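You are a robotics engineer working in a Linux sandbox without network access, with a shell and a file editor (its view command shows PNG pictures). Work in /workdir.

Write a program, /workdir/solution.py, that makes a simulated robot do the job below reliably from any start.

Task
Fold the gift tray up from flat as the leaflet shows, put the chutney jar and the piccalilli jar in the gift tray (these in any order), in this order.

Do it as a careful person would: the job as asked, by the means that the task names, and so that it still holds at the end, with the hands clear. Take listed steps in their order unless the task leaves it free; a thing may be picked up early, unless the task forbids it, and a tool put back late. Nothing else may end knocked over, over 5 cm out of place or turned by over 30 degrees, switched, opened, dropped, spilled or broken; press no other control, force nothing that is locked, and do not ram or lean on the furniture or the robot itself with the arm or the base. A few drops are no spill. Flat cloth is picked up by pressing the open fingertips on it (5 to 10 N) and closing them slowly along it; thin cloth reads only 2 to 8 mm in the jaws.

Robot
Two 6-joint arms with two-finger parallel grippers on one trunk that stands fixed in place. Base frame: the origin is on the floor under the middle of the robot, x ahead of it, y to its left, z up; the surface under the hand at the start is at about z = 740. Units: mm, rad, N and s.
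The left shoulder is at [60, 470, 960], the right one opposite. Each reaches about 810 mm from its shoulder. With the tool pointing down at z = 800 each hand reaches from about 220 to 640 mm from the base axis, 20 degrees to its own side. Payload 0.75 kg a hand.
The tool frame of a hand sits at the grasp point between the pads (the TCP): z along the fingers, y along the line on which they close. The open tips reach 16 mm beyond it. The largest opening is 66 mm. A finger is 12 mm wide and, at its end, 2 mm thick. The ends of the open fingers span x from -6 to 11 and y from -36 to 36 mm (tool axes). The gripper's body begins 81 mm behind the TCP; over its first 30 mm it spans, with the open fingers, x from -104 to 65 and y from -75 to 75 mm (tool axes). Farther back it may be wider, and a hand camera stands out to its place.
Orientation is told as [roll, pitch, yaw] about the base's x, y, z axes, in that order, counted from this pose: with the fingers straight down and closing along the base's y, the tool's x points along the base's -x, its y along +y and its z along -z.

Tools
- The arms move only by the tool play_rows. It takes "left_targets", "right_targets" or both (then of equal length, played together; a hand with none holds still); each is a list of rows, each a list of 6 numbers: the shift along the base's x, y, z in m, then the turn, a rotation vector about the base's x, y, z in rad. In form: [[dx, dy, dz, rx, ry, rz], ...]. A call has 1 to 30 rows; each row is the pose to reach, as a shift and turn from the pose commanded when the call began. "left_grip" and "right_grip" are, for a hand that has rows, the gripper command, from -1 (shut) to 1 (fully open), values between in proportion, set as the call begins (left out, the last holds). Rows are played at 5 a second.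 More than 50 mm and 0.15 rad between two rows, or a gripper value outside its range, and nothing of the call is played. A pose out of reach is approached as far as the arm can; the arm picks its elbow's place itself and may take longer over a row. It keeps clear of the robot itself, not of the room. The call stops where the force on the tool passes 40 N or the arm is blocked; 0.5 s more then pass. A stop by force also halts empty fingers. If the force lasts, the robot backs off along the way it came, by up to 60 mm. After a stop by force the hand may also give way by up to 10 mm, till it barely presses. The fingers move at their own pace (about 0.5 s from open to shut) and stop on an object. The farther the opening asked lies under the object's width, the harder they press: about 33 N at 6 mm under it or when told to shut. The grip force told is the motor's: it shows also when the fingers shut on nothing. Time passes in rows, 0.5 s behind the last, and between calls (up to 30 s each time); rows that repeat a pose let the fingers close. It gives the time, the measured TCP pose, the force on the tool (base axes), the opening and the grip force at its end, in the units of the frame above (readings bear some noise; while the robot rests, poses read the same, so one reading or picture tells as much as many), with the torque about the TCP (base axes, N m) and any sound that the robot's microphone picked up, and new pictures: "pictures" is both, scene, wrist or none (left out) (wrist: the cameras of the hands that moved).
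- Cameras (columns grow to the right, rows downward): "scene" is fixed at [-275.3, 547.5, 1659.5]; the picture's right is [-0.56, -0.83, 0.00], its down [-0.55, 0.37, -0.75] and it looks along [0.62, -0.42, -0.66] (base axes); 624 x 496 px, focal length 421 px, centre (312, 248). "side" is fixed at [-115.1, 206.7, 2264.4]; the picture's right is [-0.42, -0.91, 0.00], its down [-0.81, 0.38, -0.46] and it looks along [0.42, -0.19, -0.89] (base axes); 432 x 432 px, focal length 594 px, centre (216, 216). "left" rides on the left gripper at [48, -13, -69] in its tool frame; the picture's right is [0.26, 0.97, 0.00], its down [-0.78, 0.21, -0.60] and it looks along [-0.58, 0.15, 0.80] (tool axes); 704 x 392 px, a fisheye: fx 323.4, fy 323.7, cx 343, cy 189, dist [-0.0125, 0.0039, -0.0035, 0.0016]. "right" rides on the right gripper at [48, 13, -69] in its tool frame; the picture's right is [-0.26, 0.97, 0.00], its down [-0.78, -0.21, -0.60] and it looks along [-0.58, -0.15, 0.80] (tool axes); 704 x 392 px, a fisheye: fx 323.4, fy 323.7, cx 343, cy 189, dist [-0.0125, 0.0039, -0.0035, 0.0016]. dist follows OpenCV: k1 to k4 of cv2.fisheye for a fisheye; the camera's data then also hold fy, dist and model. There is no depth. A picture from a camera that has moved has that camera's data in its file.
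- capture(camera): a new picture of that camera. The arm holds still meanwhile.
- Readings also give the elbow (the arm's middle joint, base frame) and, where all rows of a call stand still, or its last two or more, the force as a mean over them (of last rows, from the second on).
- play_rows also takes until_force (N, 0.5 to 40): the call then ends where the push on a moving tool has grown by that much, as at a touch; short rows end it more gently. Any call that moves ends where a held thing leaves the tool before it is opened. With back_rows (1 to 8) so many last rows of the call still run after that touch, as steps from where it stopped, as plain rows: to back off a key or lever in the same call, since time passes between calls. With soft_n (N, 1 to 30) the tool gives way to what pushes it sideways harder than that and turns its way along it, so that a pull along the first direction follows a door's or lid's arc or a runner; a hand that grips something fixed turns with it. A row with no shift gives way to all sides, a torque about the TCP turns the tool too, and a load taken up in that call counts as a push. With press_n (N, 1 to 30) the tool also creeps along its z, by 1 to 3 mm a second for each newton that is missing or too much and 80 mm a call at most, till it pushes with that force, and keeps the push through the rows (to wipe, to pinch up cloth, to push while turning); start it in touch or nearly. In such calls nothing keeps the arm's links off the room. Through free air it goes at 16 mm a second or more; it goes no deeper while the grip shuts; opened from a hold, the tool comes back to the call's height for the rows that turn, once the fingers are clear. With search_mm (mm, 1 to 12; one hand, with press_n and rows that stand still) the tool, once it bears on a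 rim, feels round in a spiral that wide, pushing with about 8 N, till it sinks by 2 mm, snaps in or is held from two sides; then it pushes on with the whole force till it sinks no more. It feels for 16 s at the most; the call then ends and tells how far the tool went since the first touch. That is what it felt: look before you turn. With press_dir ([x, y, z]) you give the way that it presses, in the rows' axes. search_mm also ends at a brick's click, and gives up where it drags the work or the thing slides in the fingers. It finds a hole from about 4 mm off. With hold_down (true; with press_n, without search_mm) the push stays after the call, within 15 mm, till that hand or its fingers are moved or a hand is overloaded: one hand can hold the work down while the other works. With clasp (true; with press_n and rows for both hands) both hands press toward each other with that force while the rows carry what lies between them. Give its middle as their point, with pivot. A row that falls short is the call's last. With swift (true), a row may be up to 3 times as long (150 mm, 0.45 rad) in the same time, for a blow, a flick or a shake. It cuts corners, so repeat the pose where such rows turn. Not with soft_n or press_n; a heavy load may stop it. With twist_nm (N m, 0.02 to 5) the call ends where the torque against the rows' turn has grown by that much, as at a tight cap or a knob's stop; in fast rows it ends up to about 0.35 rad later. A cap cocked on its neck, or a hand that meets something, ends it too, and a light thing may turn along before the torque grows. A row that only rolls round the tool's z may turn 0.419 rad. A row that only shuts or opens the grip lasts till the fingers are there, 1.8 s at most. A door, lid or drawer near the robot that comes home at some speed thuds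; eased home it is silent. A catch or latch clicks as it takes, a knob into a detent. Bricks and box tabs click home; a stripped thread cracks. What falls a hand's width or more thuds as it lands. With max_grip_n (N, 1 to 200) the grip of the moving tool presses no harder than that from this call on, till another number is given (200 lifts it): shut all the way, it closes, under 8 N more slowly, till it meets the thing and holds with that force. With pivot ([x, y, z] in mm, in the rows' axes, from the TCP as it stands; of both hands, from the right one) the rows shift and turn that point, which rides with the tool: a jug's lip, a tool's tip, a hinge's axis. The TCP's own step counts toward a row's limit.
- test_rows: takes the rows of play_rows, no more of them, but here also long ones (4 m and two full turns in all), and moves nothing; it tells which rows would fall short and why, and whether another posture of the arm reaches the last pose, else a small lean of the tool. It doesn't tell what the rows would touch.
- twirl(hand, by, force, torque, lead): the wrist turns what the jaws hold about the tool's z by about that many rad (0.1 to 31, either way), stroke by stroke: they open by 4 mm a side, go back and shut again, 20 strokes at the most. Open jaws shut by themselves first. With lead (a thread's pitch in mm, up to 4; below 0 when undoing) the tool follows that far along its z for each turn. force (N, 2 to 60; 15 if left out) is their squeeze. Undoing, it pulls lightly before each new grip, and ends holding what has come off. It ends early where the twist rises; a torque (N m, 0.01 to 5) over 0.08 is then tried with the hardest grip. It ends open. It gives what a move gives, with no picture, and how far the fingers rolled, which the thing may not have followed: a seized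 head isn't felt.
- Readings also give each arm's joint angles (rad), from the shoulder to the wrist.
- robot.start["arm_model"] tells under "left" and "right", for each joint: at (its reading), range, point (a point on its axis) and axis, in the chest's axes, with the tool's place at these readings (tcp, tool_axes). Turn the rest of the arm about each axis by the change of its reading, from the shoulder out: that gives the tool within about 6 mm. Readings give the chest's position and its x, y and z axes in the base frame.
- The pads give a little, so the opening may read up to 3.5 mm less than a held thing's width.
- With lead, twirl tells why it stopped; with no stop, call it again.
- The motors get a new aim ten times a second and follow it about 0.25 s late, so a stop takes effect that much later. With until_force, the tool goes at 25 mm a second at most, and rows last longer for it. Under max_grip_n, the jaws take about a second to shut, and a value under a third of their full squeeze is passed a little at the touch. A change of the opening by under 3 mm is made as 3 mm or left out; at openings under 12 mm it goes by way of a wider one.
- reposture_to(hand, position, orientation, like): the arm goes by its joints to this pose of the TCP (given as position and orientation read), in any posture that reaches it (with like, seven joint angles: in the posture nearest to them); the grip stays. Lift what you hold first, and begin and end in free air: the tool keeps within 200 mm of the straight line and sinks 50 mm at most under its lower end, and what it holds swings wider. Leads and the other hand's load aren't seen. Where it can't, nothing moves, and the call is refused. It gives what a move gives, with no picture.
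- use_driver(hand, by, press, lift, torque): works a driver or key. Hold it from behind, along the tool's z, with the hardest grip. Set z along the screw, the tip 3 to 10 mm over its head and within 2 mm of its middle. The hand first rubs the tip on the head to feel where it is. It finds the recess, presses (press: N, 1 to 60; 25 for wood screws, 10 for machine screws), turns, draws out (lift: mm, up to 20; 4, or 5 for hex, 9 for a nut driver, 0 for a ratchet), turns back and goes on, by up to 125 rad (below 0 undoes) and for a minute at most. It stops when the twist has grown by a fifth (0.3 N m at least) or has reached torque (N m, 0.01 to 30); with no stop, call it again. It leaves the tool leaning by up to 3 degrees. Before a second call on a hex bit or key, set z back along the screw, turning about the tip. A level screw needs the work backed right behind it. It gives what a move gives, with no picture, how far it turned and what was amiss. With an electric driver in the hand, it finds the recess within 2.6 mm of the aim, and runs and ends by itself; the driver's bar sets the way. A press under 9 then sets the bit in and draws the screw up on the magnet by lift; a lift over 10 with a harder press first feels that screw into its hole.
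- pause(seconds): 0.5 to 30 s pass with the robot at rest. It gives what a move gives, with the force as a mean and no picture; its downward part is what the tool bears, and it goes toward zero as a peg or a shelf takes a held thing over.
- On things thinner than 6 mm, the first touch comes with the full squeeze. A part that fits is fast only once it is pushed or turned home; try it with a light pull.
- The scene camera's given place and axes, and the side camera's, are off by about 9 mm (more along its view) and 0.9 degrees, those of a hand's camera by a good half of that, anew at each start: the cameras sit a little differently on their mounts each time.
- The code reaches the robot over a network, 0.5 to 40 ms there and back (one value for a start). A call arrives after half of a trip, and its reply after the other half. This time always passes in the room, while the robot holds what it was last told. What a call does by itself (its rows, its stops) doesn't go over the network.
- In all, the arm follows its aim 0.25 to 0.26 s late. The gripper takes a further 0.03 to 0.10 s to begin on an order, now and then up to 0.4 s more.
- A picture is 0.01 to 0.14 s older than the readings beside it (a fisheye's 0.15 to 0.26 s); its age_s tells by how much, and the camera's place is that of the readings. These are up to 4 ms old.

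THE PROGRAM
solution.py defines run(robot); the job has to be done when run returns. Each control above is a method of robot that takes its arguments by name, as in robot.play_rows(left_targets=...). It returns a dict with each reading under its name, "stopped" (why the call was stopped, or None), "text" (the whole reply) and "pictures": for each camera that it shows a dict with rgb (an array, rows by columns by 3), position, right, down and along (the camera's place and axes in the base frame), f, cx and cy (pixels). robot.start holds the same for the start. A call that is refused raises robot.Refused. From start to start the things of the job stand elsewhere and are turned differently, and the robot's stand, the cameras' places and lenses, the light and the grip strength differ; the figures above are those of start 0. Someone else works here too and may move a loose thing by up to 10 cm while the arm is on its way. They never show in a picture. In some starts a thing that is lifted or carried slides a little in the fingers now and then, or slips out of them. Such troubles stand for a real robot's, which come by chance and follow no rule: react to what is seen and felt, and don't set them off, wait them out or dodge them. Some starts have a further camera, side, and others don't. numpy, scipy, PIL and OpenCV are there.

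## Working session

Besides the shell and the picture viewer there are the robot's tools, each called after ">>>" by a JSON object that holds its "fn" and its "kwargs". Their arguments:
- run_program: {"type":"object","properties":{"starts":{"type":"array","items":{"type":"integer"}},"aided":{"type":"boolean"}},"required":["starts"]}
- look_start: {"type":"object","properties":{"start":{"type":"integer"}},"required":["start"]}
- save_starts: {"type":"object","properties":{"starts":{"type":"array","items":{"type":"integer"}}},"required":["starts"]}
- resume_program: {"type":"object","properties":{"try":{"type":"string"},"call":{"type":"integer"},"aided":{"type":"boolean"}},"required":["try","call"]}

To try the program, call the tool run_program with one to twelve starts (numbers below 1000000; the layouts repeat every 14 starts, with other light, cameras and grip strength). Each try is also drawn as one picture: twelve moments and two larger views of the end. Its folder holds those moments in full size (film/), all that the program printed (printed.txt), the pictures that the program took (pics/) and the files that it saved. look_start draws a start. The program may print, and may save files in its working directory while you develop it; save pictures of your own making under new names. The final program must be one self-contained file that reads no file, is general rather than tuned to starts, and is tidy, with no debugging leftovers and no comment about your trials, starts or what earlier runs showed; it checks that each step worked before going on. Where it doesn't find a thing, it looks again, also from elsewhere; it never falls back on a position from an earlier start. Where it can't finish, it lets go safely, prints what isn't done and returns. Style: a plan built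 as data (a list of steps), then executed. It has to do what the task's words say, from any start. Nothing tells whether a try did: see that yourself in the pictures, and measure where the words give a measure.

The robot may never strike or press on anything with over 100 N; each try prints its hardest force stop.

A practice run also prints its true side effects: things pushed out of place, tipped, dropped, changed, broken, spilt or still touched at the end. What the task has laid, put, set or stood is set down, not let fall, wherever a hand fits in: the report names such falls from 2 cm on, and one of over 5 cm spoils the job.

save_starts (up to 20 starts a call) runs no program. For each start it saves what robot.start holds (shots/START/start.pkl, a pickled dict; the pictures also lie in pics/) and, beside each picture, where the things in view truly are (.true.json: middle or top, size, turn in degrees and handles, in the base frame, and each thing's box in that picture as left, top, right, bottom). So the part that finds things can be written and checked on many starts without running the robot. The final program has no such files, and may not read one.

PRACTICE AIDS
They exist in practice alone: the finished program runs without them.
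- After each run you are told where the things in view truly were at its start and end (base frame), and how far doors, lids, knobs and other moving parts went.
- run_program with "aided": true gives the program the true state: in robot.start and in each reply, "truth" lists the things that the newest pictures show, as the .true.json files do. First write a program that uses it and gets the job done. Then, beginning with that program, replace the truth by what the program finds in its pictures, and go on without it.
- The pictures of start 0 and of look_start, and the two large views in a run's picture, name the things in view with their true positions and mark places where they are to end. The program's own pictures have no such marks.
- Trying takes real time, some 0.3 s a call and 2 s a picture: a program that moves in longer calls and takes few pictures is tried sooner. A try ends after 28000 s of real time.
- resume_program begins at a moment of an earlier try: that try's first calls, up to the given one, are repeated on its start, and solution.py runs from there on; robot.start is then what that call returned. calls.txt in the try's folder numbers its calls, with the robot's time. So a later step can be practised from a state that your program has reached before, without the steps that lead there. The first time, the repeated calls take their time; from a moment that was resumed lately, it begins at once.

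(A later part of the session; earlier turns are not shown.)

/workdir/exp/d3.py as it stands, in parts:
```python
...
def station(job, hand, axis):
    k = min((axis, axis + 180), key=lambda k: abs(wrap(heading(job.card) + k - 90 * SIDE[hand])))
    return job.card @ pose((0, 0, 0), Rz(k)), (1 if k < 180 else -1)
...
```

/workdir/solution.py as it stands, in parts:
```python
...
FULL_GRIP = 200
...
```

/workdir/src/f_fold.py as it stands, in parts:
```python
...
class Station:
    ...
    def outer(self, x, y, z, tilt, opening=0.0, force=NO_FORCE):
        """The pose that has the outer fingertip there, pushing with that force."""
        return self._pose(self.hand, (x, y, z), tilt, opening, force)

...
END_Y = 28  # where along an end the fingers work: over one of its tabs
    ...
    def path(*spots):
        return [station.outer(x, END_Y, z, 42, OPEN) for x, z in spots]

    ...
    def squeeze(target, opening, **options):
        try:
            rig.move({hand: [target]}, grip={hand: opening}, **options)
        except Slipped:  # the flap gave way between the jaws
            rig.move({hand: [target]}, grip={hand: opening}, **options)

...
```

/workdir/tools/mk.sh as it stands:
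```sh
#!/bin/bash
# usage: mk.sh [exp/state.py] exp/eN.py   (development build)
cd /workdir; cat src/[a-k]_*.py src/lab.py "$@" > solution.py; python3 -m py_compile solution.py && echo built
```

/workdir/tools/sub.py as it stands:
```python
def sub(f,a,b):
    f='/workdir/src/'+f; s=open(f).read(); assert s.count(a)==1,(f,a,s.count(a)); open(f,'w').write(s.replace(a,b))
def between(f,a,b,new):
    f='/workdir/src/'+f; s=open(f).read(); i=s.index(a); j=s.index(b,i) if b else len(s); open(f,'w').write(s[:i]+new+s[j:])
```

```bash
cd /workdir; cat src/g_jars.py; sed -n 1,30p src/a_math.py
```

```text
# ----------------------------------------------------------------------------
# The jars. They are numbered from left to right as they are first found.
# ----------------------------------------------------------------------------

# Where the hands go to look for jars, one after another: x, y to the hand's side, z, yaw.
JAR_LOOKOUTS = ((400, 470, 1010, -85), (265, 330, 1000, 0), (470, 330, 1000, 55),
                (400, 200, 1000, -50), (430, 330, 1010, -160), (300, 150, 1000, -10))
TABLE_AREA = (195, -620), (780, 620)
PLATFORM = (195, 835)  # the robot's own top reaches over the table to this x, up to this z
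PARKING = ((430, 420), (510, 420), (350, 430), (430, 490))  # to either side
SURE_LID = 0.42
GRASP_HEIGHT = 16.0  # of the fingertips over a jar's foot
LOW_LIFT, HIGH_LIFT = 8.0, 74.0  # how high a jar is carried over the table, and over the tray's walls


def search_jars(job, known):
    """Looks around till the jars that are not among the known places are found; returns their places."""
    rig, found = job.rig, []
    for lookout in JAR_LOOKOUTS:
        rig.travel({hand: mirrored(hand, *lookout) for hand in HANDS}, grip=BOTH_OPEN, pictures="wrist")
        lids = [lid for hand in HANDS for lid in find_lids(rig.view(hand), *TABLE_AREA, 2.5)]
        for x, y, score in sorted(lids, key=lambda lid: -lid[2]):
            if score > SURE_LID and all(np.linalg.norm(other - (x, y)) > 35 for other in known + found):
                found.append(vec(x, y))
        if len(known + found) >= 2:
            return found[:2 - len(known)]
    raise Trouble("a jar is not in sight")


def find_jars(job):
    job.jars = sorted(search_jars(job, []), key=lambda place: -place[1])


def lid_near(job, hand, place, within, others):
    """The place of the lid that the hand's camera sees near that place, or None."""
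    lids = find_lids(job.rig.view(hand), place - within, place + within, 1.5 if within < 80 else 2.0)
    return next((vec(x, y) for x, y, score in lids
                 if score > SURE_LID and all(np.linalg.norm(other - (x, y)) > 25 for other in others)), None)


def at_jar(place, yaw, tilt, lift=0.0):
    return fingertip_at((*place, TABLE + GRASP_HEIGHT + lift), about_z(yaw) @ about_y(-tilt))


def under_hand(where):
    return carry(where, vec(-3, 0, -16))[:2]


def choose_grasp(job, place, others):
    """The hand, yaw and tilt that reach a jar most upright and clear of the things around it."""
    hand = "left" if place[1] > 0 else "right"
    away = np.degrees(np.arctan2(*(place - shoulder(hand)[:2])[::-1]))

    def ease(choice):
        margin = min(reach_margin(hand, at_jar(place, *choice, lift)) for lift in (0, 100))
        points = gripper_points(at_jar(place, *choice), OPEN)
        room = [np.maximum(points[:, 0] - PLATFORM[0], points[:, 2] - PLATFORM[1]).min()]
        room += [np.maximum(np.linalg.norm(points[:, :2] - other, axis=1) - JAR_RADIUS,
                            points[:, 2] - TABLE - JAR_HEIGHT).min() for other in others]
        x, y, z = np.abs(carry(inverse(job.card), points)).T
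        if job.angles["wall", 1] > 45:
            room.append(np.maximum(np.abs(np.maximum(x - 83, y - WALL_HINGE)), z - 54).min())
        return 5 * min(margin, 12) + 3 * min(*room, 15) - abs(choice[1]) - 0.1 * abs(choice[0] - away)

    return hand, *max(product(away + np.arange(-135, 136, 15), (0, 12, -12, 24, 36)), key=ease)


def approach_jar(job, number):
    """Brings an open hand over the jar, following it if it has been moved. Returns the hand, yaw and tilt."""
    rig, others = job.rig, [place for index, place in enumerate(job.jars) if index != number]
    for _ in range(4):
        place = job.jars[number]
        hand, yaw, tilt = choose_grasp(job, place, others)
        hover = at_jar(place, yaw, tilt, 85)
        rig.travel({hand: hover, OTHER[hand]: mirrored(OTHER[hand], 390, 240, 920, -80)},
                   grip=BOTH_OPEN, max_grip_n=FULL_GRIP)
        seen = lid_near(job, hand, place, 60, others)
        if seen is not None and np.linalg.norm(seen - place) < 15:
            job.jars[number] = seen
            job.unseen.discard(number)
            return hand, yaw, tilt
        job.jars[number] = search_jars(job, others)[0] if seen is None else seen
    raise Trouble("the jar does not stay where it is seen")


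@contextmanager
def jar_in_hand(job, number, hand, yaw, tilt):
    """Lifts the jar that is under the hand, to be carried to just over its new place, and then sets it down.

    If something goes wrong on the way, it is taken back to where it stood.
    """
    rig, place = job.rig, job.jars[number]

    def set_down():
        if rig.opening(hand) < 34:
            raise Slipped("the jar has left the fingers")
        gap = max(rig.now(hand)[2, 3] - taken_at, 0)
        rig.move({hand: [shifted(rig.aim(hand), 0, 0, -gap - 6)]}, pace=4, rest=2)
        job.jars[number] = under_hand(rig.aim(hand))
        rig.grip(hand, 58, rest=3)
        rig.rise([hand], 85)
        rig.grip(hand, OPEN, rest=1)
        seen = lid_near(job, hand, job.jars[number], 40, [job.jars[1 - number]])
        if seen is not None:
            job.jars[number] = seen
            job.unseen.discard(number)

    def take_back():
        here, back = rig.now(hand), at_jar(place, yaw, tilt, HIGH_LIFT)
        try:
            rig.move({hand: [shifted(here, 0, 0, back[2, 3] - here[2, 3])]}, pace=12, rest=0)
            rig.move({hand: swing(hand, rig.aim(hand), back) + [at_jar(place, yaw, tilt, LOW_LIFT)]}, pace=12, rest=0)
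        except Trouble:  # then it is lowered where it is, till it stands on something
            here = rig.now(hand)
            rig.move({hand: [shifted(here, 0, 0, back[2, 3] - HIGH_LIFT - here[2, 3])]}, pace=5, until_force=15)
            raise

    job.unseen.add(number)
    rig.move({hand: [at_jar(place, yaw, tilt, 45)]}, pace=14, rest=0)
    rig.move({hand: [at_jar(place, yaw, tilt)]}, pace=4, rest=2, until_force=15)
    if rig.grip(hand, 0, 20, rest=6) < 34:
        raise Trouble("the fingers shut on nothing")
    taken_at = rig.now(hand)[2, 3]
    try:
        rig.move({hand: [at_jar(place, yaw, tilt, LOW_LIFT)]}, pace=8, rest=0)
        yield
    except Slipped:
        job.jars[number] = under_hand(rig.now(hand))
        raise
    except Trouble:
        take_back()
        set_down()
        raise
    set_down()


def is_handy(job, place, margin=0):
    """Whether the place is out of the way of the blank and of the folding hands, and in easy reach."""
    way = np.linspace(job.card[:2, 3], ENDS_PLACE[:2], 9)
    hand = "left" if place[1] > 0 else "right"
    return (np.linalg.norm(way - place, axis=1).min() > 275 + margin
            and (abs(place[0] - ENDS_PLACE[0] - END_Y) > 95 or abs(place[1]) > 398)
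            and np.linalg.norm(place - shoulder(hand)[:2]) < 570)


def jar_is_handy(job, number):
    return number not in job.unseen and is_handy(job, job.jars[number])


def set_aside(job, number, hand, yaw, tilt):
    """Moves the jar that is under the hand, just over the table, to the nearest free spot at its side."""
    spots = [vec(x, y * SIDE[hand]) for x, y in PARKING]
    spot = min((spot for spot in spots if np.linalg.norm(spot - job.jars[1 - number]) > 75),
               key=lambda spot: (not is_handy(job, spot, 15), np.linalg.norm(spot - job.jars[number])))
    with jar_in_hand(job, number, hand, yaw, tilt):
        job.rig.move({hand: swing(hand, job.rig.aim(hand), at_jar(spot, yaw, tilt, LOW_LIFT))}, pace=18)


def park_jar(job, number):
    grasp = approach_jar(job, number)
    if not jar_is_handy(job, number):
        set_aside(job, number, *grasp)


def in_tray_axes(job, place):
    return carry(inverse(job.card), (*place, TABLE))[:2]


def jar_in_tray(job, number):
    return number not in job.unseen and all(np.abs(in_tray_axes(job, job.jars[number])) < (64, 38))


def free_spot(job, number, hand):
    """Where in the tray the jar is to stand, and the yaw at which the jaws close across the tray."""
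    station = Station(job, hand, "end")
    x = 36 * station.sign
    if jar_in_tray(job, 1 - number):
        taken = in_tray_axes(job, job.jars[1 - number])[0]
        x = -np.copysign(np.clip(62 - abs(taken), 36, 52), taken)
    return carry(job.card, (x, 0, 0))[:2], heading(job.card) + station.facing + 180


def pack_jar(job, number):
    """Carries the jar low till it nears something, looks at the tray again, and lifts the jar in."""
    hand, yaw, tilt = approach_jar(job, number)
    if jar_in_tray(job, number):
        return
    if tilt > 12:  # too far off to be taken upright enough
        return set_aside(job, number, hand, yaw, tilt)
    rig, stop = job.rig, job.jars[number]
    for spot in np.linspace(stop, free_spot(job, number, hand)[0], 40):
        if all(np.abs(in_tray_axes(job, spot)) < (140, 112)) or np.linalg.norm(spot - job.jars[1 - number]) < 75:
            break
        stop = spot
    with jar_in_hand(job, number, hand, yaw, tilt):
        rig.move({hand: [at_jar(stop, yaw, tilt, LOW_LIFT)]}, pace=18)
        if not job.find([OTHER[hand]]):
            raise Trouble("the tray is not where it was last seen")
        goal, goal_yaw = free_spot(job, number, hand)
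        over = at_jar(goal, goal_yaw, tilt, HIGH_LIFT)
        rig.move({hand: [at_jar(stop, yaw, tilt, HIGH_LIFT)]}, pace=14, rest=0)
        rig.move({hand: swing(hand, rig.aim(hand), over)}, pace=18)
        rig.move({hand: [at_jar(goal, goal_yaw, tilt, CARD + LOW_LIFT)]}, pace=5, rest=0, until_force=15)
"""Folds the gift tray up from its flat blank and stands the two jars in it.

The hand cameras find the blank and the jars; a model of the blank, matched to its outline, tells
its place and the angle of each crease. The folding follows the leaflet: long walls up, ears in,
ends rolled over the ears till their tabs click into the floor. The steps are listed in PLAN, at
the end of this file. Each is checked by a new look, and repeated if it has not worked.
"""

from collections import namedtuple
from contextlib import contextmanager, suppress
from functools import cached_property
from itertools import product

import cv2
import numpy as np
from scipy.ndimage import map_coordinates
from scipy.optimize import least_squares
from scipy.spatial.transform import Rotation

# ----------------------------------------------------------------------------
# Poses. Lengths are in mm. A pose is a 4 x 4 matrix. The "hand frame" sits at
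# the TCP: y is the line on which the jaws close, z points back along the
# fingers, and it equals the base axes when the orientation reads [0, 0, 0].
# ----------------------------------------------------------------------------

HANDS = ("left", "right")
SIDE = {"left": 1, "right": -1}
OTHER = {"left": "right", "right": "left"}
TABLE = 740.0
```

```bash
cd /workdir; python3 - <<'E'
import sys; sys.path.insert(0,'tools')
from sub import *
between('f_fold.py', "    low, high, bottom = (station.outer(83.5", "    job.tabs_home[station.sign] += rig.clicks - clicks", '''    low, high, bottom = (station.outer(83.5, END_Y, z, 0) for z in (19, 34, 3))
    for begin in (low, high, high):  # the flap follows the sliding fingers only little by little
        if begin is high:
            squeeze(begin, 16)
        squeeze(begin, 0, max_grip_n=FULL_GRIP, rest=4)
        squeeze(begin, 0, max_grip_n=5, rest=4)
        squeeze(bottom, 0, pace=4, rest=2)
        squeeze(bottom, 16, max_grip_n=FULL_GRIP, rest=2)
        if rig.clicks - clicks + job.tabs_home[station.sign] >= 2:
            break
''')
E
tools/mk.sh && timeout 550 python3 tools/dry.py 2>&1 | tail -5; cat src/[a-k]_*.py > solution.py; python3 -m py_compile solution.py; cp solution.py keep/v043.py; diff keep/v037.py solution.py; python3 -m pyflakes solution.py 2>&1 | head; awk 'length>120' solution.py | wc -l
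```

```text
built
layout 13 P: The tray is folded and holds both jars.
    !! grasp [514. 251.] left -26 0 | !! grasp [ 313. -286.] right 36 0 | !! table right 6 | !! table left 9 | !! grasp [510. 420.] left -6 0 | !! grasp [ 350. -430.] right 8 0 209 calls t=557
|y|> 200 x 271.0 524.0
|y|> 250 x 376.0 439.0
|y|> 340 x 385.0 429.0
1267,1271c1267,1274
<     for force in (5, 9, 14):
<         squeeze(station.outer(83.5, END_Y, 19, 0), 0, max_grip_n=FULL_GRIP, rest=4)
<         rig.grip(hand, 0, force, rest=4)
<         squeeze(station.outer(83.5, END_Y, 7, 0), 0, pace=4, rest=2)
<         rig.grip(hand, 12)
---
>     low, high, bottom = (station.outer(83.5, END_Y, z, 0) for z in (19, 34, 3))
>     for begin in (low, high, high):  # the flap follows the sliding fingers only little by little
>         if begin is high:
>             squeeze(begin, 16)
>         squeeze(begin, 0, max_grip_n=FULL_GRIP, rest=4)
>         squeeze(begin, 0, max_grip_n=5, rest=4)
>         squeeze(bottom, 0, pace=4, rest=2)
>         squeeze(bottom, 16, max_grip_n=FULL_GRIP, rest=2)
python3.13: No module named pyflakes
0
```

>>> {"fn": "run_program", "kwargs": {"starts": [114,115,116,117,118,119,120,121,122,123,124,125]}}

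```text
start 114: the program ran to its end; ended at 635 s after 273 calls; force stops 1, the hardest at 40 N; side effects: none; picture: runs/043_start114/film.png
truly, at the start (base frame, mm): gift tray middle [474.0, 33.0, 741.0], turned 91.0 degrees; chutney jar middle [283.0, 237.0, 762.0], turned -19.0 degrees; gift tray inside top [470.0, 33.0, 742.0], turned 91.0 degrees; piccalilli jar middle [439.0, -322.0, 762.0], turned -104.0 degrees; gift tray left back ear middle [395.0, -76.0, 741.0], turned to 0.0 degrees (shut 90.0, open 0.0); gift tray right back ear middle [391.0, 139.0, 741.0], turned to -0.0 degrees (shut 90.0, open 0.0); gift tray left inner wall middle [477.0, -135.0, 741.0], turned to -0.0 degrees (shut 90.0, open 0.0); gift tray left wall top middle [477.0, -107.0, 741.0], turned to -0.0 degrees (shut 90.0, open 0.0); gift tray left outer wall middle [476.0, -79.0, 741.0], turned to 0.0 degrees (shut 90.0, open 0.0); gift tray back wall middle [392.0, 32.0, 741.0], turned to -0.0 degrees (shut 90.0, open 0.0); gift tray right wall top middle [471.0, 174.0, 741.0], turned to -0.0 degrees (shut 90.0, open 0.0); gift tray right outer wall middle [471.0, 145.0, 741.0], turned to 0.0 degrees (shut 90.0, open 0.0); gift tray right inner wall middle [470.0, 201.0, 741.0], turned to -0.0 degrees (shut 90.0, open 0.0); gift tray left front ear middle [556.0, -73.0, 741.0], turned to -0.0 degrees (shut 90.0, open 0.0); gift tray right front ear middle [552.0, 143.0, 741.0], turned to -0.0 degrees (shut 90.0, open 0.0); gift tray front wall middle [556.0, 35.0, 741.0], turned to -0.0 degrees (shut 90.0, open 0.0)
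truly, at the end (base frame, mm): gift tray middle [381.0, -4.0, 741.0], turned -89.0 degrees; chutney jar middle [380.0, 32.0, 764.0], turned -100.0 degrees; gift tray inside top [385.0, -4.0, 742.0], turned -89.0 degrees; piccalilli jar middle [384.0, -39.0, 764.0], turned -22.0 degrees; gift tray right wall top middle [382.0, -88.0, 793.0], turned to 89.6 degrees (shut 90.0, open 0.0); gift tray left wall top middle [380.0, 80.0, 793.0], turned to 89.0 degrees (shut 90.0, open 0.0); gift tray right outer wall middle [382.0, -90.0, 767.0], turned to 89.5 degrees (shut 90.0, open 0.0); gift tray right inner wall middle [382.0, -85.0, 767.0], turned to 90.4 degrees (shut 90.0, open 0.0); gift tray left outer wall middle [380.0, 82.0, 767.0], turned to 89.5 degrees (shut 90.0, open 0.0); gift tray left inner wall middle [380.0, 78.0, 767.0], turned to 91.4 degrees (shut 90.0, open 0.0); gift tray right front ear middle [350.0, -88.0, 766.0], turned to 89.5 degrees (shut 90.0, open 0.0); gift tray right back ear middle [414.0, -87.0, 766.0], turned to 89.5 degrees (shut 90.0, open 0.0); gift tray left front ear middle [348.0, 79.0, 766.0], turned to 89.5 degrees (shut 90.0, open 0.0); gift tray left back ear middle [411.0, 80.0, 766.0], turned to 89.5 degrees (shut 90.0, open 0.0); gift tray front wall middle [324.0, -5.0, 767.0], turned to 89.3 degrees (shut 90.0, open 0.0); gift tray back wall middle [437.0, -3.0, 767.0], turned to 89.3 degrees (shut 90.0, open 0.0)
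truly, parts that move: gift tray left back ear turns from 90 (shut) to 0 (open) degrees: 0 at the start, -19.8 to 157.9 on the way, 89.5 at the end; gift tray right back ear turns from 90 (shut) to 0 (open) degrees: -0 at the start, -19.8 to 156.2 on the way, 89.5 at the end; gift tray left inner wall turns from 90 (shut) to 0 (open) degrees: -0 at the start, -0.4 to 106.9 on the way, 91.4 at the end; gift tray left wall top turns from 90 (shut) to 0 (open) degrees: -0 at the start, -0 to 103.7 on the way, 89 at the end; gift tray left outer wall turns from 90 (shut) to 0 (open) degrees: 0 at the start, -0.2 to 90.5 on the way, 89.5 at the end; gift tray back wall turns from 90 (shut) to 0 (open) degrees: -0 at the start, -0 to 146.1 on the way, 89.3 at the end; gift tray right wall top turns from 90 (shut) to 0 (open) degrees: -0 at the start, -0 to 103.6 on the way, 89.6 at the end; gift tray right outer wall turns from 90 (shut) to 0 (open) degrees: 0 at the start, -0.2 to 90.6 on the way, 89.5 at the end
find the flat tray
find the jars
clear the left jar out of the way
clear the right jar out of the way
turn a long wall to the right hand
turn a long wall to the right hand
lift the edge of the long wall on the right
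  stopped in row 2 (right hand): the force on the tool passed its limit at 40 N (the readings are from after the stop); the commanded pose is now the measured one
lift the edge of the long wall on the right
lift the edge of the long wall on the right
lift the edge of the long wall on the right
raise the long wall on the right
turn a long wall to the left hand
lift the edge of the long wall on the left
lift the edge of the long wall on the left
raise the long wall on the left
turn the tray's ends to the hands
lift the edge of the flap on the right
lift the edge of the flap on the left
fold in the ears on the right
fold in the ears on the left
square the long walls
lift the end on the right
lift the end on the left
roll over and lock the end on the right
roll over and lock the end on the left
put the left jar in the tray
put the right jar in the tray
The tray is folded and holds both jars.

start 115: the program ran to its end; ended at 585 s after 245 calls; force stops 0; side effects: none; picture: runs/043_start115/film.png
truly, at the start (base frame, mm): gift tray middle [434.0, 49.0, 741.0], turned 111.0 degrees; chutney jar middle [289.0, 323.0, 762.0], turned 83.0 degrees; gift tray inside top [430.0, 48.0, 742.0], turned 111.0 degrees; piccalilli jar middle [427.0, -315.0, 762.0], turned -78.0 degrees; gift tray right inner wall middle [374.0, 206.0, 741.0], turned to -0.0 degrees (shut 90.0, open 0.0); gift tray right wall top middle [384.0, 180.0, 741.0], turned to -0.0 degrees (shut 90.0, open 0.0); gift tray right outer wall middle [394.0, 154.0, 741.0], turned to 0.0 degrees (shut 90.0, open 0.0); gift tray right front ear middle [471.0, 178.0, 741.0], turned to -0.0 degrees (shut 90.0, open 0.0); gift tray right back ear middle [320.0, 121.0, 741.0],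 turned to -0.0 degrees (shut 90.0, open 0.0); gift tray front wall middle [510.0, 78.0, 741.0], turned to -0.0 degrees (shut 90.0, open 0.0); gift tray left back ear middle [397.0, -80.0, 741.0], turned to 0.0 degrees (shut 90.0, open 0.0); gift tray back wall middle [357.0, 20.0, 741.0], turned to -0.0 degrees (shut 90.0, open 0.0); gift tray left outer wall middle [473.0, -56.0, 741.0], turned to 0.0 degrees (shut 90.0, open 0.0); gift tray left wall top middle [484.0, -82.0, 741.0], turned to -0.0 degrees (shut 90.0, open 0.0); gift tray left inner wall middle [493.0, -108.0, 741.0], turned to -0.0 degrees (shut 90.0, open 0.0); gift tray left front ear middle [547.0, -23.0, 741.0], turned to -0.0 degrees (shut 90.0, open 0.0)
truly, at the end (base frame, mm): gift tray middle [377.0, 0.0, 741.0], turned -90.0 degrees; chutney jar middle [374.0, 35.0, 764.0], turned 25.0 degrees; gift tray inside top [381.0, 0.0, 742.0], turned -90.0 degrees; piccalilli jar middle [374.0, -35.0, 764.0], turned 4.0 degrees; gift tray right wall top middle [377.0, -84.0, 793.0], turned to 88.8 degrees (shut 90.0, open 0.0); gift tray left wall top middle [377.0, 84.0, 793.0], turned to 88.8 degrees (shut 90.0, open 0.0); gift tray right outer wall middle [377.0, -86.0, 767.0], turned to 89.5 degrees (shut 90.0, open 0.0); gift tray left outer wall middle [377.0, 86.0, 767.0], turned to 89.5 degrees (shut 90.0, open 0.0); gift tray right inner wall middle [377.0, -81.0, 767.0], turned to 91.2 degrees (shut 90.0, open 0.0); gift tray left inner wall middle [377.0, 81.0, 767.0], turned to 90.4 degrees (shut 90.0, open 0.0); gift tray right front ear middle [345.0, -84.0, 766.0], turned to 89.5 degrees (shut 90.0, open 0.0); gift tray left front ear middle [345.0, 84.0, 766.0], turned to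 89.5 degrees (shut 90.0, open 0.0); gift tray right back ear middle [408.0, -84.0, 765.0], turned to 89.5 degrees (shut 90.0, open 0.0); gift tray left back ear middle [408.0, 84.0, 765.0], turned to 89.5 degrees (shut 90.0, open 0.0); gift tray front wall middle [320.0, 0.0, 767.0], turned to 89.3 degrees (shut 90.0, open 0.0); gift tray back wall middle [433.0, 0.0, 767.0], turned to 89.9 degrees (shut 90.0, open 0.0)
truly, parts that move: gift tray right inner wall turns from 90 (shut) to 0 (open) degrees: -0 at the start, -0.1 to 105.4 on the way, 91.2 at the end; gift tray right wall top turns from 90 (shut) to 0 (open) degrees: -0 at the start, -0 to 102.8 on the way, 88.8 at the end; gift tray right outer wall turns from 90 (shut) to 0 (open) degrees: 0 at the start, -0.2 to 90.6 on the way, 89.5 at the end; gift tray right front ear turns from 90 (shut) to 0 (open) degrees: -0 at the start, -26 to 157.6 on the way, 89.5 at the end; gift tray right back ear turns from 90 (shut) to 0 (open) degrees: -0 at the start, -27.7 to 158.5 on the way, 89.5 at the end; gift tray front wall turns from 90 (shut) to 0 (open) degrees: -0 at the start, -0 to 148.2 on the way, 89.3 at the end; gift tray left back ear turns from 90 (shut) to 0 (open) degrees: 0 at the start, -27.7 to 156.9 on the way, 89.5 at the end; gift tray back wall turns from 90 (shut) to 0 (open) degrees: -0 at the start, -0 to 149.7 on the way, 89.9 at the end
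find the flat tray
find the jars
clear the right jar out of the way
turn a long wall to the right hand
turn a long wall to the right hand
lift the edge of the long wall on the right
lift the edge of the long wall on the right
raise the long wall on the right
turn a long wall to the left hand
lift the edge of the long wall on the left
lift the edge of the long wall on the left
raise the long wall on the left
turn the tray's ends to the hands
lift the edge of the flap on the right
lift the edge of the flap on the left
fold in the ears on the right
fold in the ears on the left
square the long walls
lift the end on the right
lift the end on the left
roll over and lock the end on the right
roll over and lock the end on the left
put the left jar in the tray
put the right jar in the tray
The tray is folded and holds both jars.

start 116: the program ran to its end; ended at 597 s after 250 calls; force stops 0; side effects: none; picture: runs/043_start116/film.png
truly, at the start (base frame, mm): gift tray middle [349.0, -135.0, 741.0], turned 5.0 degrees; chutney jar middle [310.0, 237.0, 762.0], turned -15.0 degrees; gift tray inside top [349.0, -131.0, 742.0], turned 5.0 degrees; piccalilli jar middle [361.0, -379.0, 762.0], turned -94.0 degrees; gift tray back wall middle [342.0, -53.0, 741.0], turned to -0.0 degrees (shut 90.0, open 0.0); gift tray left back ear middle [235.0, -65.0, 741.0], turned to 0.0 degrees (shut 90.0, open 0.0); gift tray left outer wall middle [238.0, -145.0, 741.0], turned to 0.0 degrees (shut 90.0, open 0.0); gift tray left wall top middle [210.0, -148.0, 741.0], turned to -0.0 degrees (shut 90.0, open 0.0); gift tray right back ear middle [449.0, -45.0, 741.0], turned to -0.0 degrees (shut 90.0, open 0.0); gift tray left inner wall middle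 [182.0, -150.0, 741.0], turned to -0.0 degrees (shut 90.0, open 0.0); gift tray right outer wall middle [461.0, -125.0, 741.0], turned to 0.0 degrees (shut 90.0, open 0.0); gift tray front wall middle [357.0, -217.0, 741.0], turned to -0.0 degrees (shut 90.0, open 0.0); gift tray left front ear middle [249.0, -225.0, 741.0], turned to -0.0 degrees (shut 90.0, open 0.0); gift tray right wall top middle [489.0, -122.0, 741.0], turned to -0.0 degrees (shut 90.0, open 0.0); gift tray right inner wall middle [517.0, -120.0, 741.0], turned to -0.0 degrees (shut 90.0, open 0.0); gift tray right front ear middle [464.0, -205.0, 741.0], turned to -0.0 degrees (shut 90.0, open 0.0)
truly, at the end (base frame, mm): gift tray middle [372.0, -6.0, 741.0], turned -90.0 degrees; chutney jar middle [373.0, 29.0, 764.0], turned -96.0 degrees; gift tray inside top [376.0, -6.0, 742.0], turned -90.0 degrees; piccalilli jar middle [369.0, -40.0, 764.0], turned -12.0 degrees; gift tray right wall top middle [372.0, -90.0, 793.0], turned to 89.1 degrees (shut 90.0, open 0.0); gift tray left wall top middle [373.0, 78.0, 793.0], turned to 89.1 degrees (shut 90.0, open 0.0); gift tray right outer wall middle [372.0, -92.0, 767.0], turned to 89.5 degrees (shut 90.0, open 0.0); gift tray right inner wall middle [372.0, -87.0, 767.0], turned to 90.9 degrees (shut 90.0, open 0.0); gift tray right front ear middle [340.0, -89.0, 766.0], turned to 89.5 degrees (shut 90.0, open 0.0); gift tray right back ear middle [403.0, -90.0, 766.0], turned to 89.5 degrees (shut 90.0, open 0.0); gift tray left outer wall middle [373.0, 80.0, 767.0], turned to 89.5 degrees (shut 90.0, open 0.0); gift tray left inner wall middle [373.0, 75.0, 767.0], turned to 91.3 degrees (shut 90.0, open 0.0); gift tray left front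 ear middle [341.0, 78.0, 766.0], turned to 89.5 degrees (shut 90.0, open 0.0); gift tray left back ear middle [405.0, 77.0, 766.0], turned to 89.5 degrees (shut 90.0, open 0.0); gift tray front wall middle [316.0, -6.0, 767.0], turned to 89.2 degrees (shut 90.0, open 0.0); gift tray back wall middle [429.0, -6.0, 767.0], turned to 89.3 degrees (shut 90.0, open 0.0)
truly, parts that move: gift tray back wall turns from 90 (shut) to 0 (open) degrees: -0 at the start, -0.1 to 148.7 on the way, 89.3 at the end; gift tray left back ear turns from 90 (shut) to 0 (open) degrees: 0 at the start, -27.5 to 158.1 on the way, 89.5 at the end; gift tray left outer wall turns from 90 (shut) to 0 (open) degrees: 0 at the start, -0.2 to 90.6 on the way, 89.5 at the end; gift tray left wall top turns from 90 (shut) to 0 (open) degrees: -0 at the start, -0 to 102.7 on the way, 89.1 at the end; gift tray right back ear turns from 90 (shut) to 0 (open) degrees: -0 at the start, -27.5 to 159.4 on the way, 89.5 at the end; gift tray left inner wall turns from 90 (shut) to 0 (open) degrees: -0 at the start, -0.1 to 104.5 on the way, 91.3 at the end; gift tray right outer wall turns from 90 (shut) to 0 (open) degrees: 0 at the start, -0.2 to 90.6 on the way, 89.5 at the end; gift tray front wall turns from 90 (shut) to 0 (open) degrees: -0 at the start, -0.1 to 150.6 on the way, 89.2 at the end
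find the flat tray
find the jars
clear the left jar out of the way
clear the right jar out of the way
turn a long wall to the right hand
lift the edge of the long wall on the right
raise the long wall on the right
turn a long wall to the left hand
lift the edge of the long wall on the left
raise the long wall on the left
turn the tray's ends to the hands
lift the edge of the flap on the right
lift the edge of the flap on the left
fold in the ears on the right
fold in the ears on the left
fold in the ears on the left
square the long walls
lift the end on the right
lift the end on the left
roll over and lock the end on the right
roll over and lock the end on the left
put the left jar in the tray
put the right jar in the tray
The tray is folded and holds both jars.

start 117: the program ran to its end; ended at 589 s after 249 calls; force stops 0; side effects: none; picture: runs/043_start117/film.png
truly, at the start (base frame, mm): gift tray middle [403.0, -1.0, 741.0], turned 113.0 degrees; chutney jar middle [331.0, 268.0, 762.0], turned -137.0 degrees; gift tray inside top [399.0, -3.0, 742.0], turned 113.0 degrees; piccalilli jar middle [459.0, -294.0, 762.0], turned 138.0 degrees; gift tray right wall top middle [348.0, 128.0, 741.0], turned to -0.0 degrees (shut 90.0, open 0.0); gift tray right outer wall middle [359.0, 102.0, 741.0], turned to 0.0 degrees (shut 90.0, open 0.0); gift tray right inner wall middle [337.0, 153.0, 741.0], turned to -0.0 degrees (shut 90.0, open 0.0); gift tray right back ear middle [286.0, 66.0, 741.0], turned to -0.0 degrees (shut 90.0, open 0.0); gift tray left back ear middle [371.0, -132.0, 741.0], turned to 0.0 degrees (shut 90.0, open 0.0); gift tray right front ear middle [434.0, 129.0, 741.0], turned to -0.0 degrees (shut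 90.0, open 0.0); gift tray back wall middle [327.0, -34.0, 741.0], turned to -0.0 degrees (shut 90.0, open 0.0); gift tray left outer wall middle [447.0, -104.0, 741.0], turned to 0.0 degrees (shut 90.0, open 0.0); gift tray left wall top middle [458.0, -130.0, 741.0], turned to -0.0 degrees (shut 90.0, open 0.0); gift tray left inner wall middle [469.0, -156.0, 741.0], turned to -0.0 degrees (shut 90.0, open 0.0); gift tray front wall middle [478.0, 31.0, 741.0], turned to -0.0 degrees (shut 90.0, open 0.0); gift tray left front ear middle [519.0, -69.0, 741.0], turned to -0.0 degrees (shut 90.0, open 0.0)
truly, at the end (base frame, mm): gift tray middle [372.0, -8.0, 741.0], turned -90.0 degrees; chutney jar middle [373.0, 29.0, 764.0], turned 141.0 degrees; gift tray inside top [376.0, -8.0, 742.0], turned -90.0 degrees; piccalilli jar middle [368.0, -45.0, 764.0], turned -140.0 degrees; gift tray right wall top middle [372.0, -91.0, 793.0], turned to 90.2 degrees (shut 90.0, open 0.0); gift tray left wall top middle [372.0, 76.0, 793.0], turned to 90.3 degrees (shut 90.0, open 0.0); gift tray right outer wall middle [372.0, -94.0, 767.0], turned to 89.5 degrees (shut 90.0, open 0.0); gift tray right inner wall middle [372.0, -89.0, 767.0], turned to 89.9 degrees (shut 90.0, open 0.0); gift tray right front ear middle [340.0, -91.0, 766.0], turned to 89.5 degrees (shut 90.0, open 0.0); gift tray left outer wall middle [372.0, 78.0, 767.0], turned to 89.5 degrees (shut 90.0, open 0.0); gift tray right back ear middle [403.0, -91.0, 765.0], turned to 89.5 degrees (shut 90.0, open 0.0); gift tray left inner wall middle [372.0, 74.0, 767.0], turned to 90.1 degrees (shut 90.0, open 0.0); gift tray left front ear middle [340.0, 76.0, 766.0], turned to 89.5 degrees (shut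 90.0, open 0.0); gift tray left back ear middle [403.0, 76.0, 765.0], turned to 89.5 degrees (shut 90.0, open 0.0); gift tray front wall middle [316.0, -8.0, 767.0], turned to 89.2 degrees (shut 90.0, open 0.0); gift tray back wall middle [428.0, -8.0, 767.0], turned to 90.6 degrees (shut 90.0, open 0.0)
truly, parts that move: gift tray right wall top turns from 90 (shut) to 0 (open) degrees: -0 at the start, -0 to 103.4 on the way, 90.2 at the end; gift tray right outer wall turns from 90 (shut) to 0 (open) degrees: 0 at the start, -0.2 to 90.6 on the way, 89.5 at the end; gift tray right inner wall turns from 90 (shut) to 0 (open) degrees: -0 at the start, -0.4 to 107.2 on the way, 89.9 at the end; gift tray right back ear turns from 90 (shut) to 0 (open) degrees: -0 at the start, -34.6 to 156.6 on the way, 89.5 at the end; gift tray left back ear turns from 90 (shut) to 0 (open) degrees: 0 at the start, -34.6 to 159.2 on the way, 89.5 at the end; gift tray right front ear turns from 90 (shut) to 0 (open) degrees: -0 at the start, -26.7 to 158.1 on the way, 89.5 at the end; gift tray back wall turns from 90 (shut) to 0 (open) degrees: -0 at the start, -0.1 to 151.3 on the way, 90.6 at the end; gift tray left outer wall turns from 90 (shut) to 0 (open) degrees: 0 at the start, -0.2 to 90.6 on the way, 89.5 at the end
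find the flat tray
find the jars
clear the left jar out of the way
clear the right jar out of the way
turn a long wall to the right hand
turn a long wall to the right hand
turn a long wall to the right hand
lift the edge of the long wall on the right
raise the long wall on the right
turn a long wall to the left hand
lift the edge of the long wall on the left
raise the long wall on the left
turn the tray's ends to the hands
lift the edge of the flap on the right
lift the edge of the flap on the left
fold in the ears on the right
fold in the ears on the left
square the long walls
lift the end on the right
lift the end on the left
roll over and lock the end on the right
roll over and lock the end on the left
put the left jar in the tray
put the right jar in the tray
The tray is folded and holds both jars.

start 118: the program ran to its end; ended at 590 s after 250 calls; force stops 0; side effects: none; picture: runs/043_start118/film.png
truly, at the start (base frame, mm): gift tray middle [372.0, -61.0, 741.0], turned -24.0 degrees; chutney jar middle [451.0, 257.0, 762.0], turned -40.0 degrees; gift tray inside top [374.0, -58.0, 742.0], turned -24.0 degrees; piccalilli jar middle [547.0, -341.0, 762.0], turned 119.0 degrees; gift tray right front ear middle [439.0, -178.0, 741.0], turned to -0.0 degrees (shut 90.0, open 0.0); gift tray front wall middle [339.0, -137.0, 741.0], turned to -0.0 degrees (shut 90.0, open 0.0); gift tray right outer wall middle [475.0, -106.0, 741.0], turned to 0.0 degrees (shut 90.0, open 0.0); gift tray right wall top middle [501.0, -118.0, 741.0], turned to -0.0 degrees (shut 90.0, open 0.0); gift tray right inner wall middle [526.0, -129.0, 741.0], turned to -0.0 degrees (shut 90.0, open 0.0); gift tray left back ear middle [306.0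, 56.0, 741.0], turned to 0.0 degrees (shut 90.0, open 0.0); gift tray left wall top middle [244.0, -5.0, 741.0], turned to -0.0 degrees (shut 90.0, open 0.0); gift tray left outer wall middle [270.0, -16.0, 741.0], turned to 0.0 degrees (shut 90.0, open 0.0); gift tray left inner wall middle [218.0, 6.0, 741.0], turned to -0.0 degrees (shut 90.0, open 0.0); gift tray left front ear middle [241.0, -92.0, 741.0], turned to -0.0 degrees (shut 90.0, open 0.0); gift tray back wall middle [405.0, 14.0, 741.0], turned to -0.0 degrees (shut 90.0, open 0.0); gift tray right back ear middle [503.0, -31.0, 741.0], turned to -0.0 degrees (shut 90.0, open 0.0)
truly, at the end (base frame, mm): gift tray middle [373.0, 1.0, 741.0], turned -90.0 degrees; chutney jar middle [372.0, 34.0, 764.0], turned -121.0 degrees; gift tray inside top [377.0, 1.0, 742.0], turned -90.0 degrees; piccalilli jar middle [371.0, -36.0, 764.0], turned -165.0 degrees; gift tray left wall top middle [372.0, 85.0, 793.0], turned to 90.5 degrees (shut 90.0, open 0.0); gift tray right wall top middle [374.0, -83.0, 793.0], turned to 89.5 degrees (shut 90.0, open 0.0); gift tray left outer wall middle [372.0, 87.0, 767.0], turned to 89.5 degrees (shut 90.0, open 0.0); gift tray left inner wall middle [372.0, 82.0, 767.0], turned to 89.9 degrees (shut 90.0, open 0.0); gift tray right outer wall middle [374.0, -85.0, 767.0], turned to 89.5 degrees (shut 90.0, open 0.0); gift tray left front ear middle [341.0, 84.0, 766.0], turned to 89.5 degrees (shut 90.0, open 0.0); gift tray left back ear middle [404.0, 85.0, 766.0], turned to 89.5 degrees (shut 90.0, open 0.0); gift tray right inner wall middle [374.0, -80.0, 767.0], turned to 90.5 degrees (shut 90.0, open 0.0); gift tray right front ear middle [342.0, -83.0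, 766.0], turned to 89.5 degrees (shut 90.0, open 0.0); gift tray right back ear middle [406.0, -83.0, 766.0], turned to 89.5 degrees (shut 90.0, open 0.0); gift tray front wall middle [317.0, 0.0, 767.0], turned to 89.4 degrees (shut 90.0, open 0.0); gift tray back wall middle [429.0, 1.0, 767.0], turned to 89.2 degrees (shut 90.0, open 0.0)
truly, parts that move: gift tray right front ear turns from 90 (shut) to 0 (open) degrees: -0 at the start, -21.1 to 157 on the way, 89.5 at the end; gift tray front wall turns from 90 (shut) to 0 (open) degrees: -0 at the start, -0.1 to 146.5 on the way, 89.4 at the end; gift tray right outer wall turns from 90 (shut) to 0 (open) degrees: 0 at the start, -0.2 to 90.6 on the way, 89.5 at the end; gift tray right wall top turns from 90 (shut) to 0 (open) degrees: -0 at the start, -0 to 103.1 on the way, 89.5 at the end; gift tray right inner wall turns from 90 (shut) to 0 (open) degrees: -0 at the start, -0.8 to 107.6 on the way, 90.5 at the end; gift tray left back ear turns from 90 (shut) to 0 (open) degrees: 0 at the start, -27.7 to 159.1 on the way, 89.5 at the end; gift tray left wall top turns from 90 (shut) to 0 (open) degrees: -0 at the start, -0 to 102.5 on the way, 90.5 at the end; gift tray left outer wall turns from 90 (shut) to 0 (open) degrees: 0 at the start, -0.2 to 90.6 on the way, 89.5 at the end
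find the flat tray
find the jars
clear the left jar out of the way
turn a long wall to the right hand
turn a long wall to the right hand
lift the edge of the long wall on the right
lift the edge of the long wall on the right
lift the edge of the long wall on the right
raise the long wall on the right
turn a long wall to the left hand
lift the edge of the long wall on the left
raise the long wall on the left
turn the tray's ends to the hands
lift the edge of the flap on the right
lift the edge of the flap on the left
fold in the ears on the right
fold in the ears on the left
square the long walls
lift the end on the right
lift the end on the left
roll over and lock the end on the right
roll over and lock the end on the left
put the left jar in the tray
put the right jar in the tray
The tray is folded and holds both jars.

start 119: the program ran to its end; ended at 626 s after 269 calls; force stops 0; side effects: none; picture: runs/043_start119/film.png
truly, at the start (base frame, mm): gift tray middle [424.0, 90.0, 741.0], turned 113.0 degrees; chutney jar middle [506.0, 296.0, 762.0], turned 12.0 degrees; gift tray inside top [420.0, 88.0, 742.0], turned 113.0 degrees; piccalilli jar middle [370.0, -298.0, 762.0], turned -43.0 degrees; gift tray left back ear middle [392.0, -41.0, 741.0], turned to 0.0 degrees (shut 90.0, open 0.0); gift tray right wall top middle [369.0, 219.0, 741.0], turned to -0.0 degrees (shut 90.0, open 0.0); gift tray right inner wall middle [358.0, 244.0, 741.0], turned to -0.0 degrees (shut 90.0, open 0.0); gift tray right outer wall middle [380.0, 193.0, 741.0], turned to 0.0 degrees (shut 90.0, open 0.0); gift tray left inner wall middle [489.0, -65.0, 741.0], turned to -0.0 degrees (shut 90.0, open 0.0); gift tray left wall top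 middle [478.0, -40.0, 741.0], turned to -0.0 degrees (shut 90.0, open 0.0); gift tray right back ear middle [308.0, 158.0, 741.0], turned to -0.0 degrees (shut 90.0, open 0.0); gift tray left outer wall middle [467.0, -14.0, 741.0], turned to 0.0 degrees (shut 90.0, open 0.0); gift tray back wall middle [348.0, 58.0, 741.0], turned to -0.0 degrees (shut 90.0, open 0.0); gift tray right front ear middle [456.0, 220.0, 741.0], turned to -0.0 degrees (shut 90.0, open 0.0); gift tray front wall middle [499.0, 121.0, 741.0], turned to -0.0 degrees (shut 90.0, open 0.0); gift tray left front ear middle [540.0, 21.0, 741.0], turned to -0.0 degrees (shut 90.0, open 0.0)
truly, at the end (base frame, mm): gift tray middle [376.0, -2.0, 741.0], turned -89.0 degrees; chutney jar middle [374.0, 32.0, 764.0], turned -78.0 degrees; gift tray inside top [380.0, -2.0, 742.0], turned -89.0 degrees; piccalilli jar middle [376.0, -35.0, 764.0], turned 40.0 degrees; gift tray right wall top middle [378.0, -86.0, 793.0], turned to 88.7 degrees (shut 90.0, open 0.0); gift tray left wall top middle [374.0, 82.0, 793.0], turned to 89.6 degrees (shut 90.0, open 0.0); gift tray right outer wall middle [378.0, -88.0, 767.0], turned to 89.5 degrees (shut 90.0, open 0.0); gift tray right inner wall middle [378.0, -83.0, 767.0], turned to 91.4 degrees (shut 90.0, open 0.0); gift tray right front ear middle [346.0, -86.0, 766.0], turned to 89.5 degrees (shut 90.0, open 0.0); gift tray right back ear middle [410.0, -85.0, 766.0], turned to 89.5 degrees (shut 90.0, open 0.0); gift tray left outer wall middle [374.0, 84.0, 767.0], turned to 89.5 degrees (shut 90.0, open 0.0); gift tray left inner wall middle [374.0, 79.0, 767.0], turned to 90.8 degrees (shut 90.0, open 0.0); gift tray left front ear middle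 [342.0, 81.0, 766.0], turned to 89.5 degrees (shut 90.0, open 0.0); gift tray left back ear middle [406.0, 82.0, 766.0], turned to 89.5 degrees (shut 90.0, open 0.0); gift tray front wall middle [320.0, -3.0, 767.0], turned to 89.4 degrees (shut 90.0, open 0.0); gift tray back wall middle [432.0, -1.0, 767.0], turned to 89.3 degrees (shut 90.0, open 0.0)
truly, parts that move: gift tray left back ear turns from 90 (shut) to 0 (open) degrees: 0 at the start, -21.3 to 157.5 on the way, 89.5 at the end; gift tray right wall top turns from 90 (shut) to 0 (open) degrees: -0 at the start, -0 to 103.1 on the way, 88.7 at the end; gift tray right inner wall turns from 90 (shut) to 0 (open) degrees: -0 at the start, -0.1 to 107.2 on the way, 91.4 at the end; gift tray right outer wall turns from 90 (shut) to 0 (open) degrees: 0 at the start, -0.2 to 90.6 on the way, 89.5 at the end; gift tray left inner wall turns from 90 (shut) to 0 (open) degrees: -0 at the start, -0 to 106.6 on the way, 90.8 at the end; gift tray left wall top turns from 90 (shut) to 0 (open) degrees: -0 at the start, -0 to 103.5 on the way, 89.6 at the end; gift tray right back ear turns from 90 (shut) to 0 (open) degrees: -0 at the start, -21.3 to 159.9 on the way, 89.5 at the end; gift tray left outer wall turns from 90 (shut) to 0 (open) degrees: 0 at the start, -0.2 to 90.6 on the way, 89.5 at the end
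find the flat tray
find the jars
clear the left jar out of the way
clear the right jar out of the way
turn a long wall to the right hand
turn a long wall to the right hand
lift the edge of the long wall on the right
lift the edge of the long wall on the right
lift the edge of the long wall on the right
raise the long wall on the right
turn a long wall to the left hand
lift the edge of the long wall on the left
lift the edge of the long wall on the left
raise the long wall on the left
turn the tray's ends to the hands
lift the edge of the flap on the right
lift the edge of the flap on the left
fold in the ears on the right
fold in the ears on the left
square the long walls
lift the end on the right
lift the end on the left
roll over and lock the end on the right
roll over and lock the end on the left
put the left jar in the tray
put the right jar in the tray
The tray is folded and holds both jars.

start 120: the program ran to its end; ended at 556 s after 238 calls; force stops 1, the hardest at 40 N; side effects: none; picture: runs/043_start120/film.png
truly, at the start (base frame, mm): gift tray middle [422.0, -53.0, 741.0], turned -137.0 degrees; chutney jar middle [514.0, 411.0, 762.0], turned -145.0 degrees; gift tray inside top [425.0, -56.0, 742.0], turned -137.0 degrees; piccalilli jar middle [378.0, -318.0, 762.0], turned 91.0 degrees; gift tray right back ear middle [397.0, -185.0, 741.0], turned to -0.0 degrees (shut 90.0, open 0.0); gift tray right outer wall middle [340.0, -129.0, 741.0], turned to 0.0 degrees (shut 90.0, open 0.0); gift tray right wall top middle [319.0, -148.0, 741.0], turned to -0.0 degrees (shut 90.0, open 0.0); gift tray right inner wall middle [299.0, -167.0, 741.0], turned to -0.0 degrees (shut 90.0, open 0.0); gift tray back wall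 middle [478.0, -113.0, 741.0], turned to -0.0 degrees (shut 90.0, open 0.0); gift tray right front ear middle [288.0, -67.0, 741.0], turned to -0.0 degrees (shut 90.0, open 0.0); gift tray front wall middle [366.0, 7.0, 741.0], turned to -0.0 degrees (shut 90.0, open 0.0); gift tray left front ear middle [446.0, 79.0, 741.0], turned to -0.0 degrees (shut 90.0, open 0.0); gift tray left back ear middle [556.0, -39.0, 741.0], turned to 0.0 degrees (shut 90.0, open 0.0); gift tray left outer wall middle [504.0, 23.0, 741.0], turned to 0.0 degrees (shut 90.0, open 0.0); gift tray left wall top middle [525.0, 42.0, 741.0], turned to -0.0 degrees (shut 90.0, open 0.0); gift tray left inner wall middle [545.0, 61.0, 741.0], turned to -0.0 degrees (shut 90.0, open 0.0)
truly, at the end (base frame, mm): gift tray middle [399.0, 1.0, 741.0], turned 94.0 degrees; chutney jar middle [514.0, 411.0, 762.0], turned -145.0 degrees; gift tray inside top [395.0, 0.0, 742.0], turned 94.0 degrees; piccalilli jar middle [426.0, -424.0, 762.0], turned 91.0 degrees; gift tray right inner wall middle [387.0, 157.0, 781.0], turned to 16.6 degrees (shut 90.0, open 0.0); gift tray right wall top middle [389.0, 136.0, 763.0], turned to 0.4 degrees (shut 90.0, open 0.0); gift tray left back ear middle [367.0, -84.0, 771.0], turned to 94.2 degrees (shut 90.0, open 0.0); gift tray left wall top middle [410.0, -134.0, 752.0], turned to 144.1 degrees (shut 90.0, open 0.0); gift tray right back ear middle [354.0, 80.0, 771.0], turned to 91.9 degrees (shut 90.0, open 0.0); gift tray right outer wall middle [391.0, 110.0, 752.0], turned to 23.8 degrees (shut 90.0, open 0.0); gift tray right front ear middle [428.0, 85.0, 768.0], turned to 93.0 degrees (shut 90.0, open 0.0); gift tray left inner wall middle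 [408.0, -107.0, 748.0], turned to 36.3 degrees (shut 90.0, open 0.0); gift tray left outer wall middle [408.0, -111.0, 746.0], turned to 10.9 degrees (shut 90.0, open 0.0); gift tray left front ear middle [440.0, -80.0, 768.0], turned to 90.4 degrees (shut 90.0, open 0.0); gift tray back wall middle [337.0, -4.0, 766.0], turned to 75.0 degrees (shut 90.0, open 0.0); gift tray front wall middle [458.0, 5.0, 767.0], turned to 82.8 degrees (shut 90.0, open 0.0)
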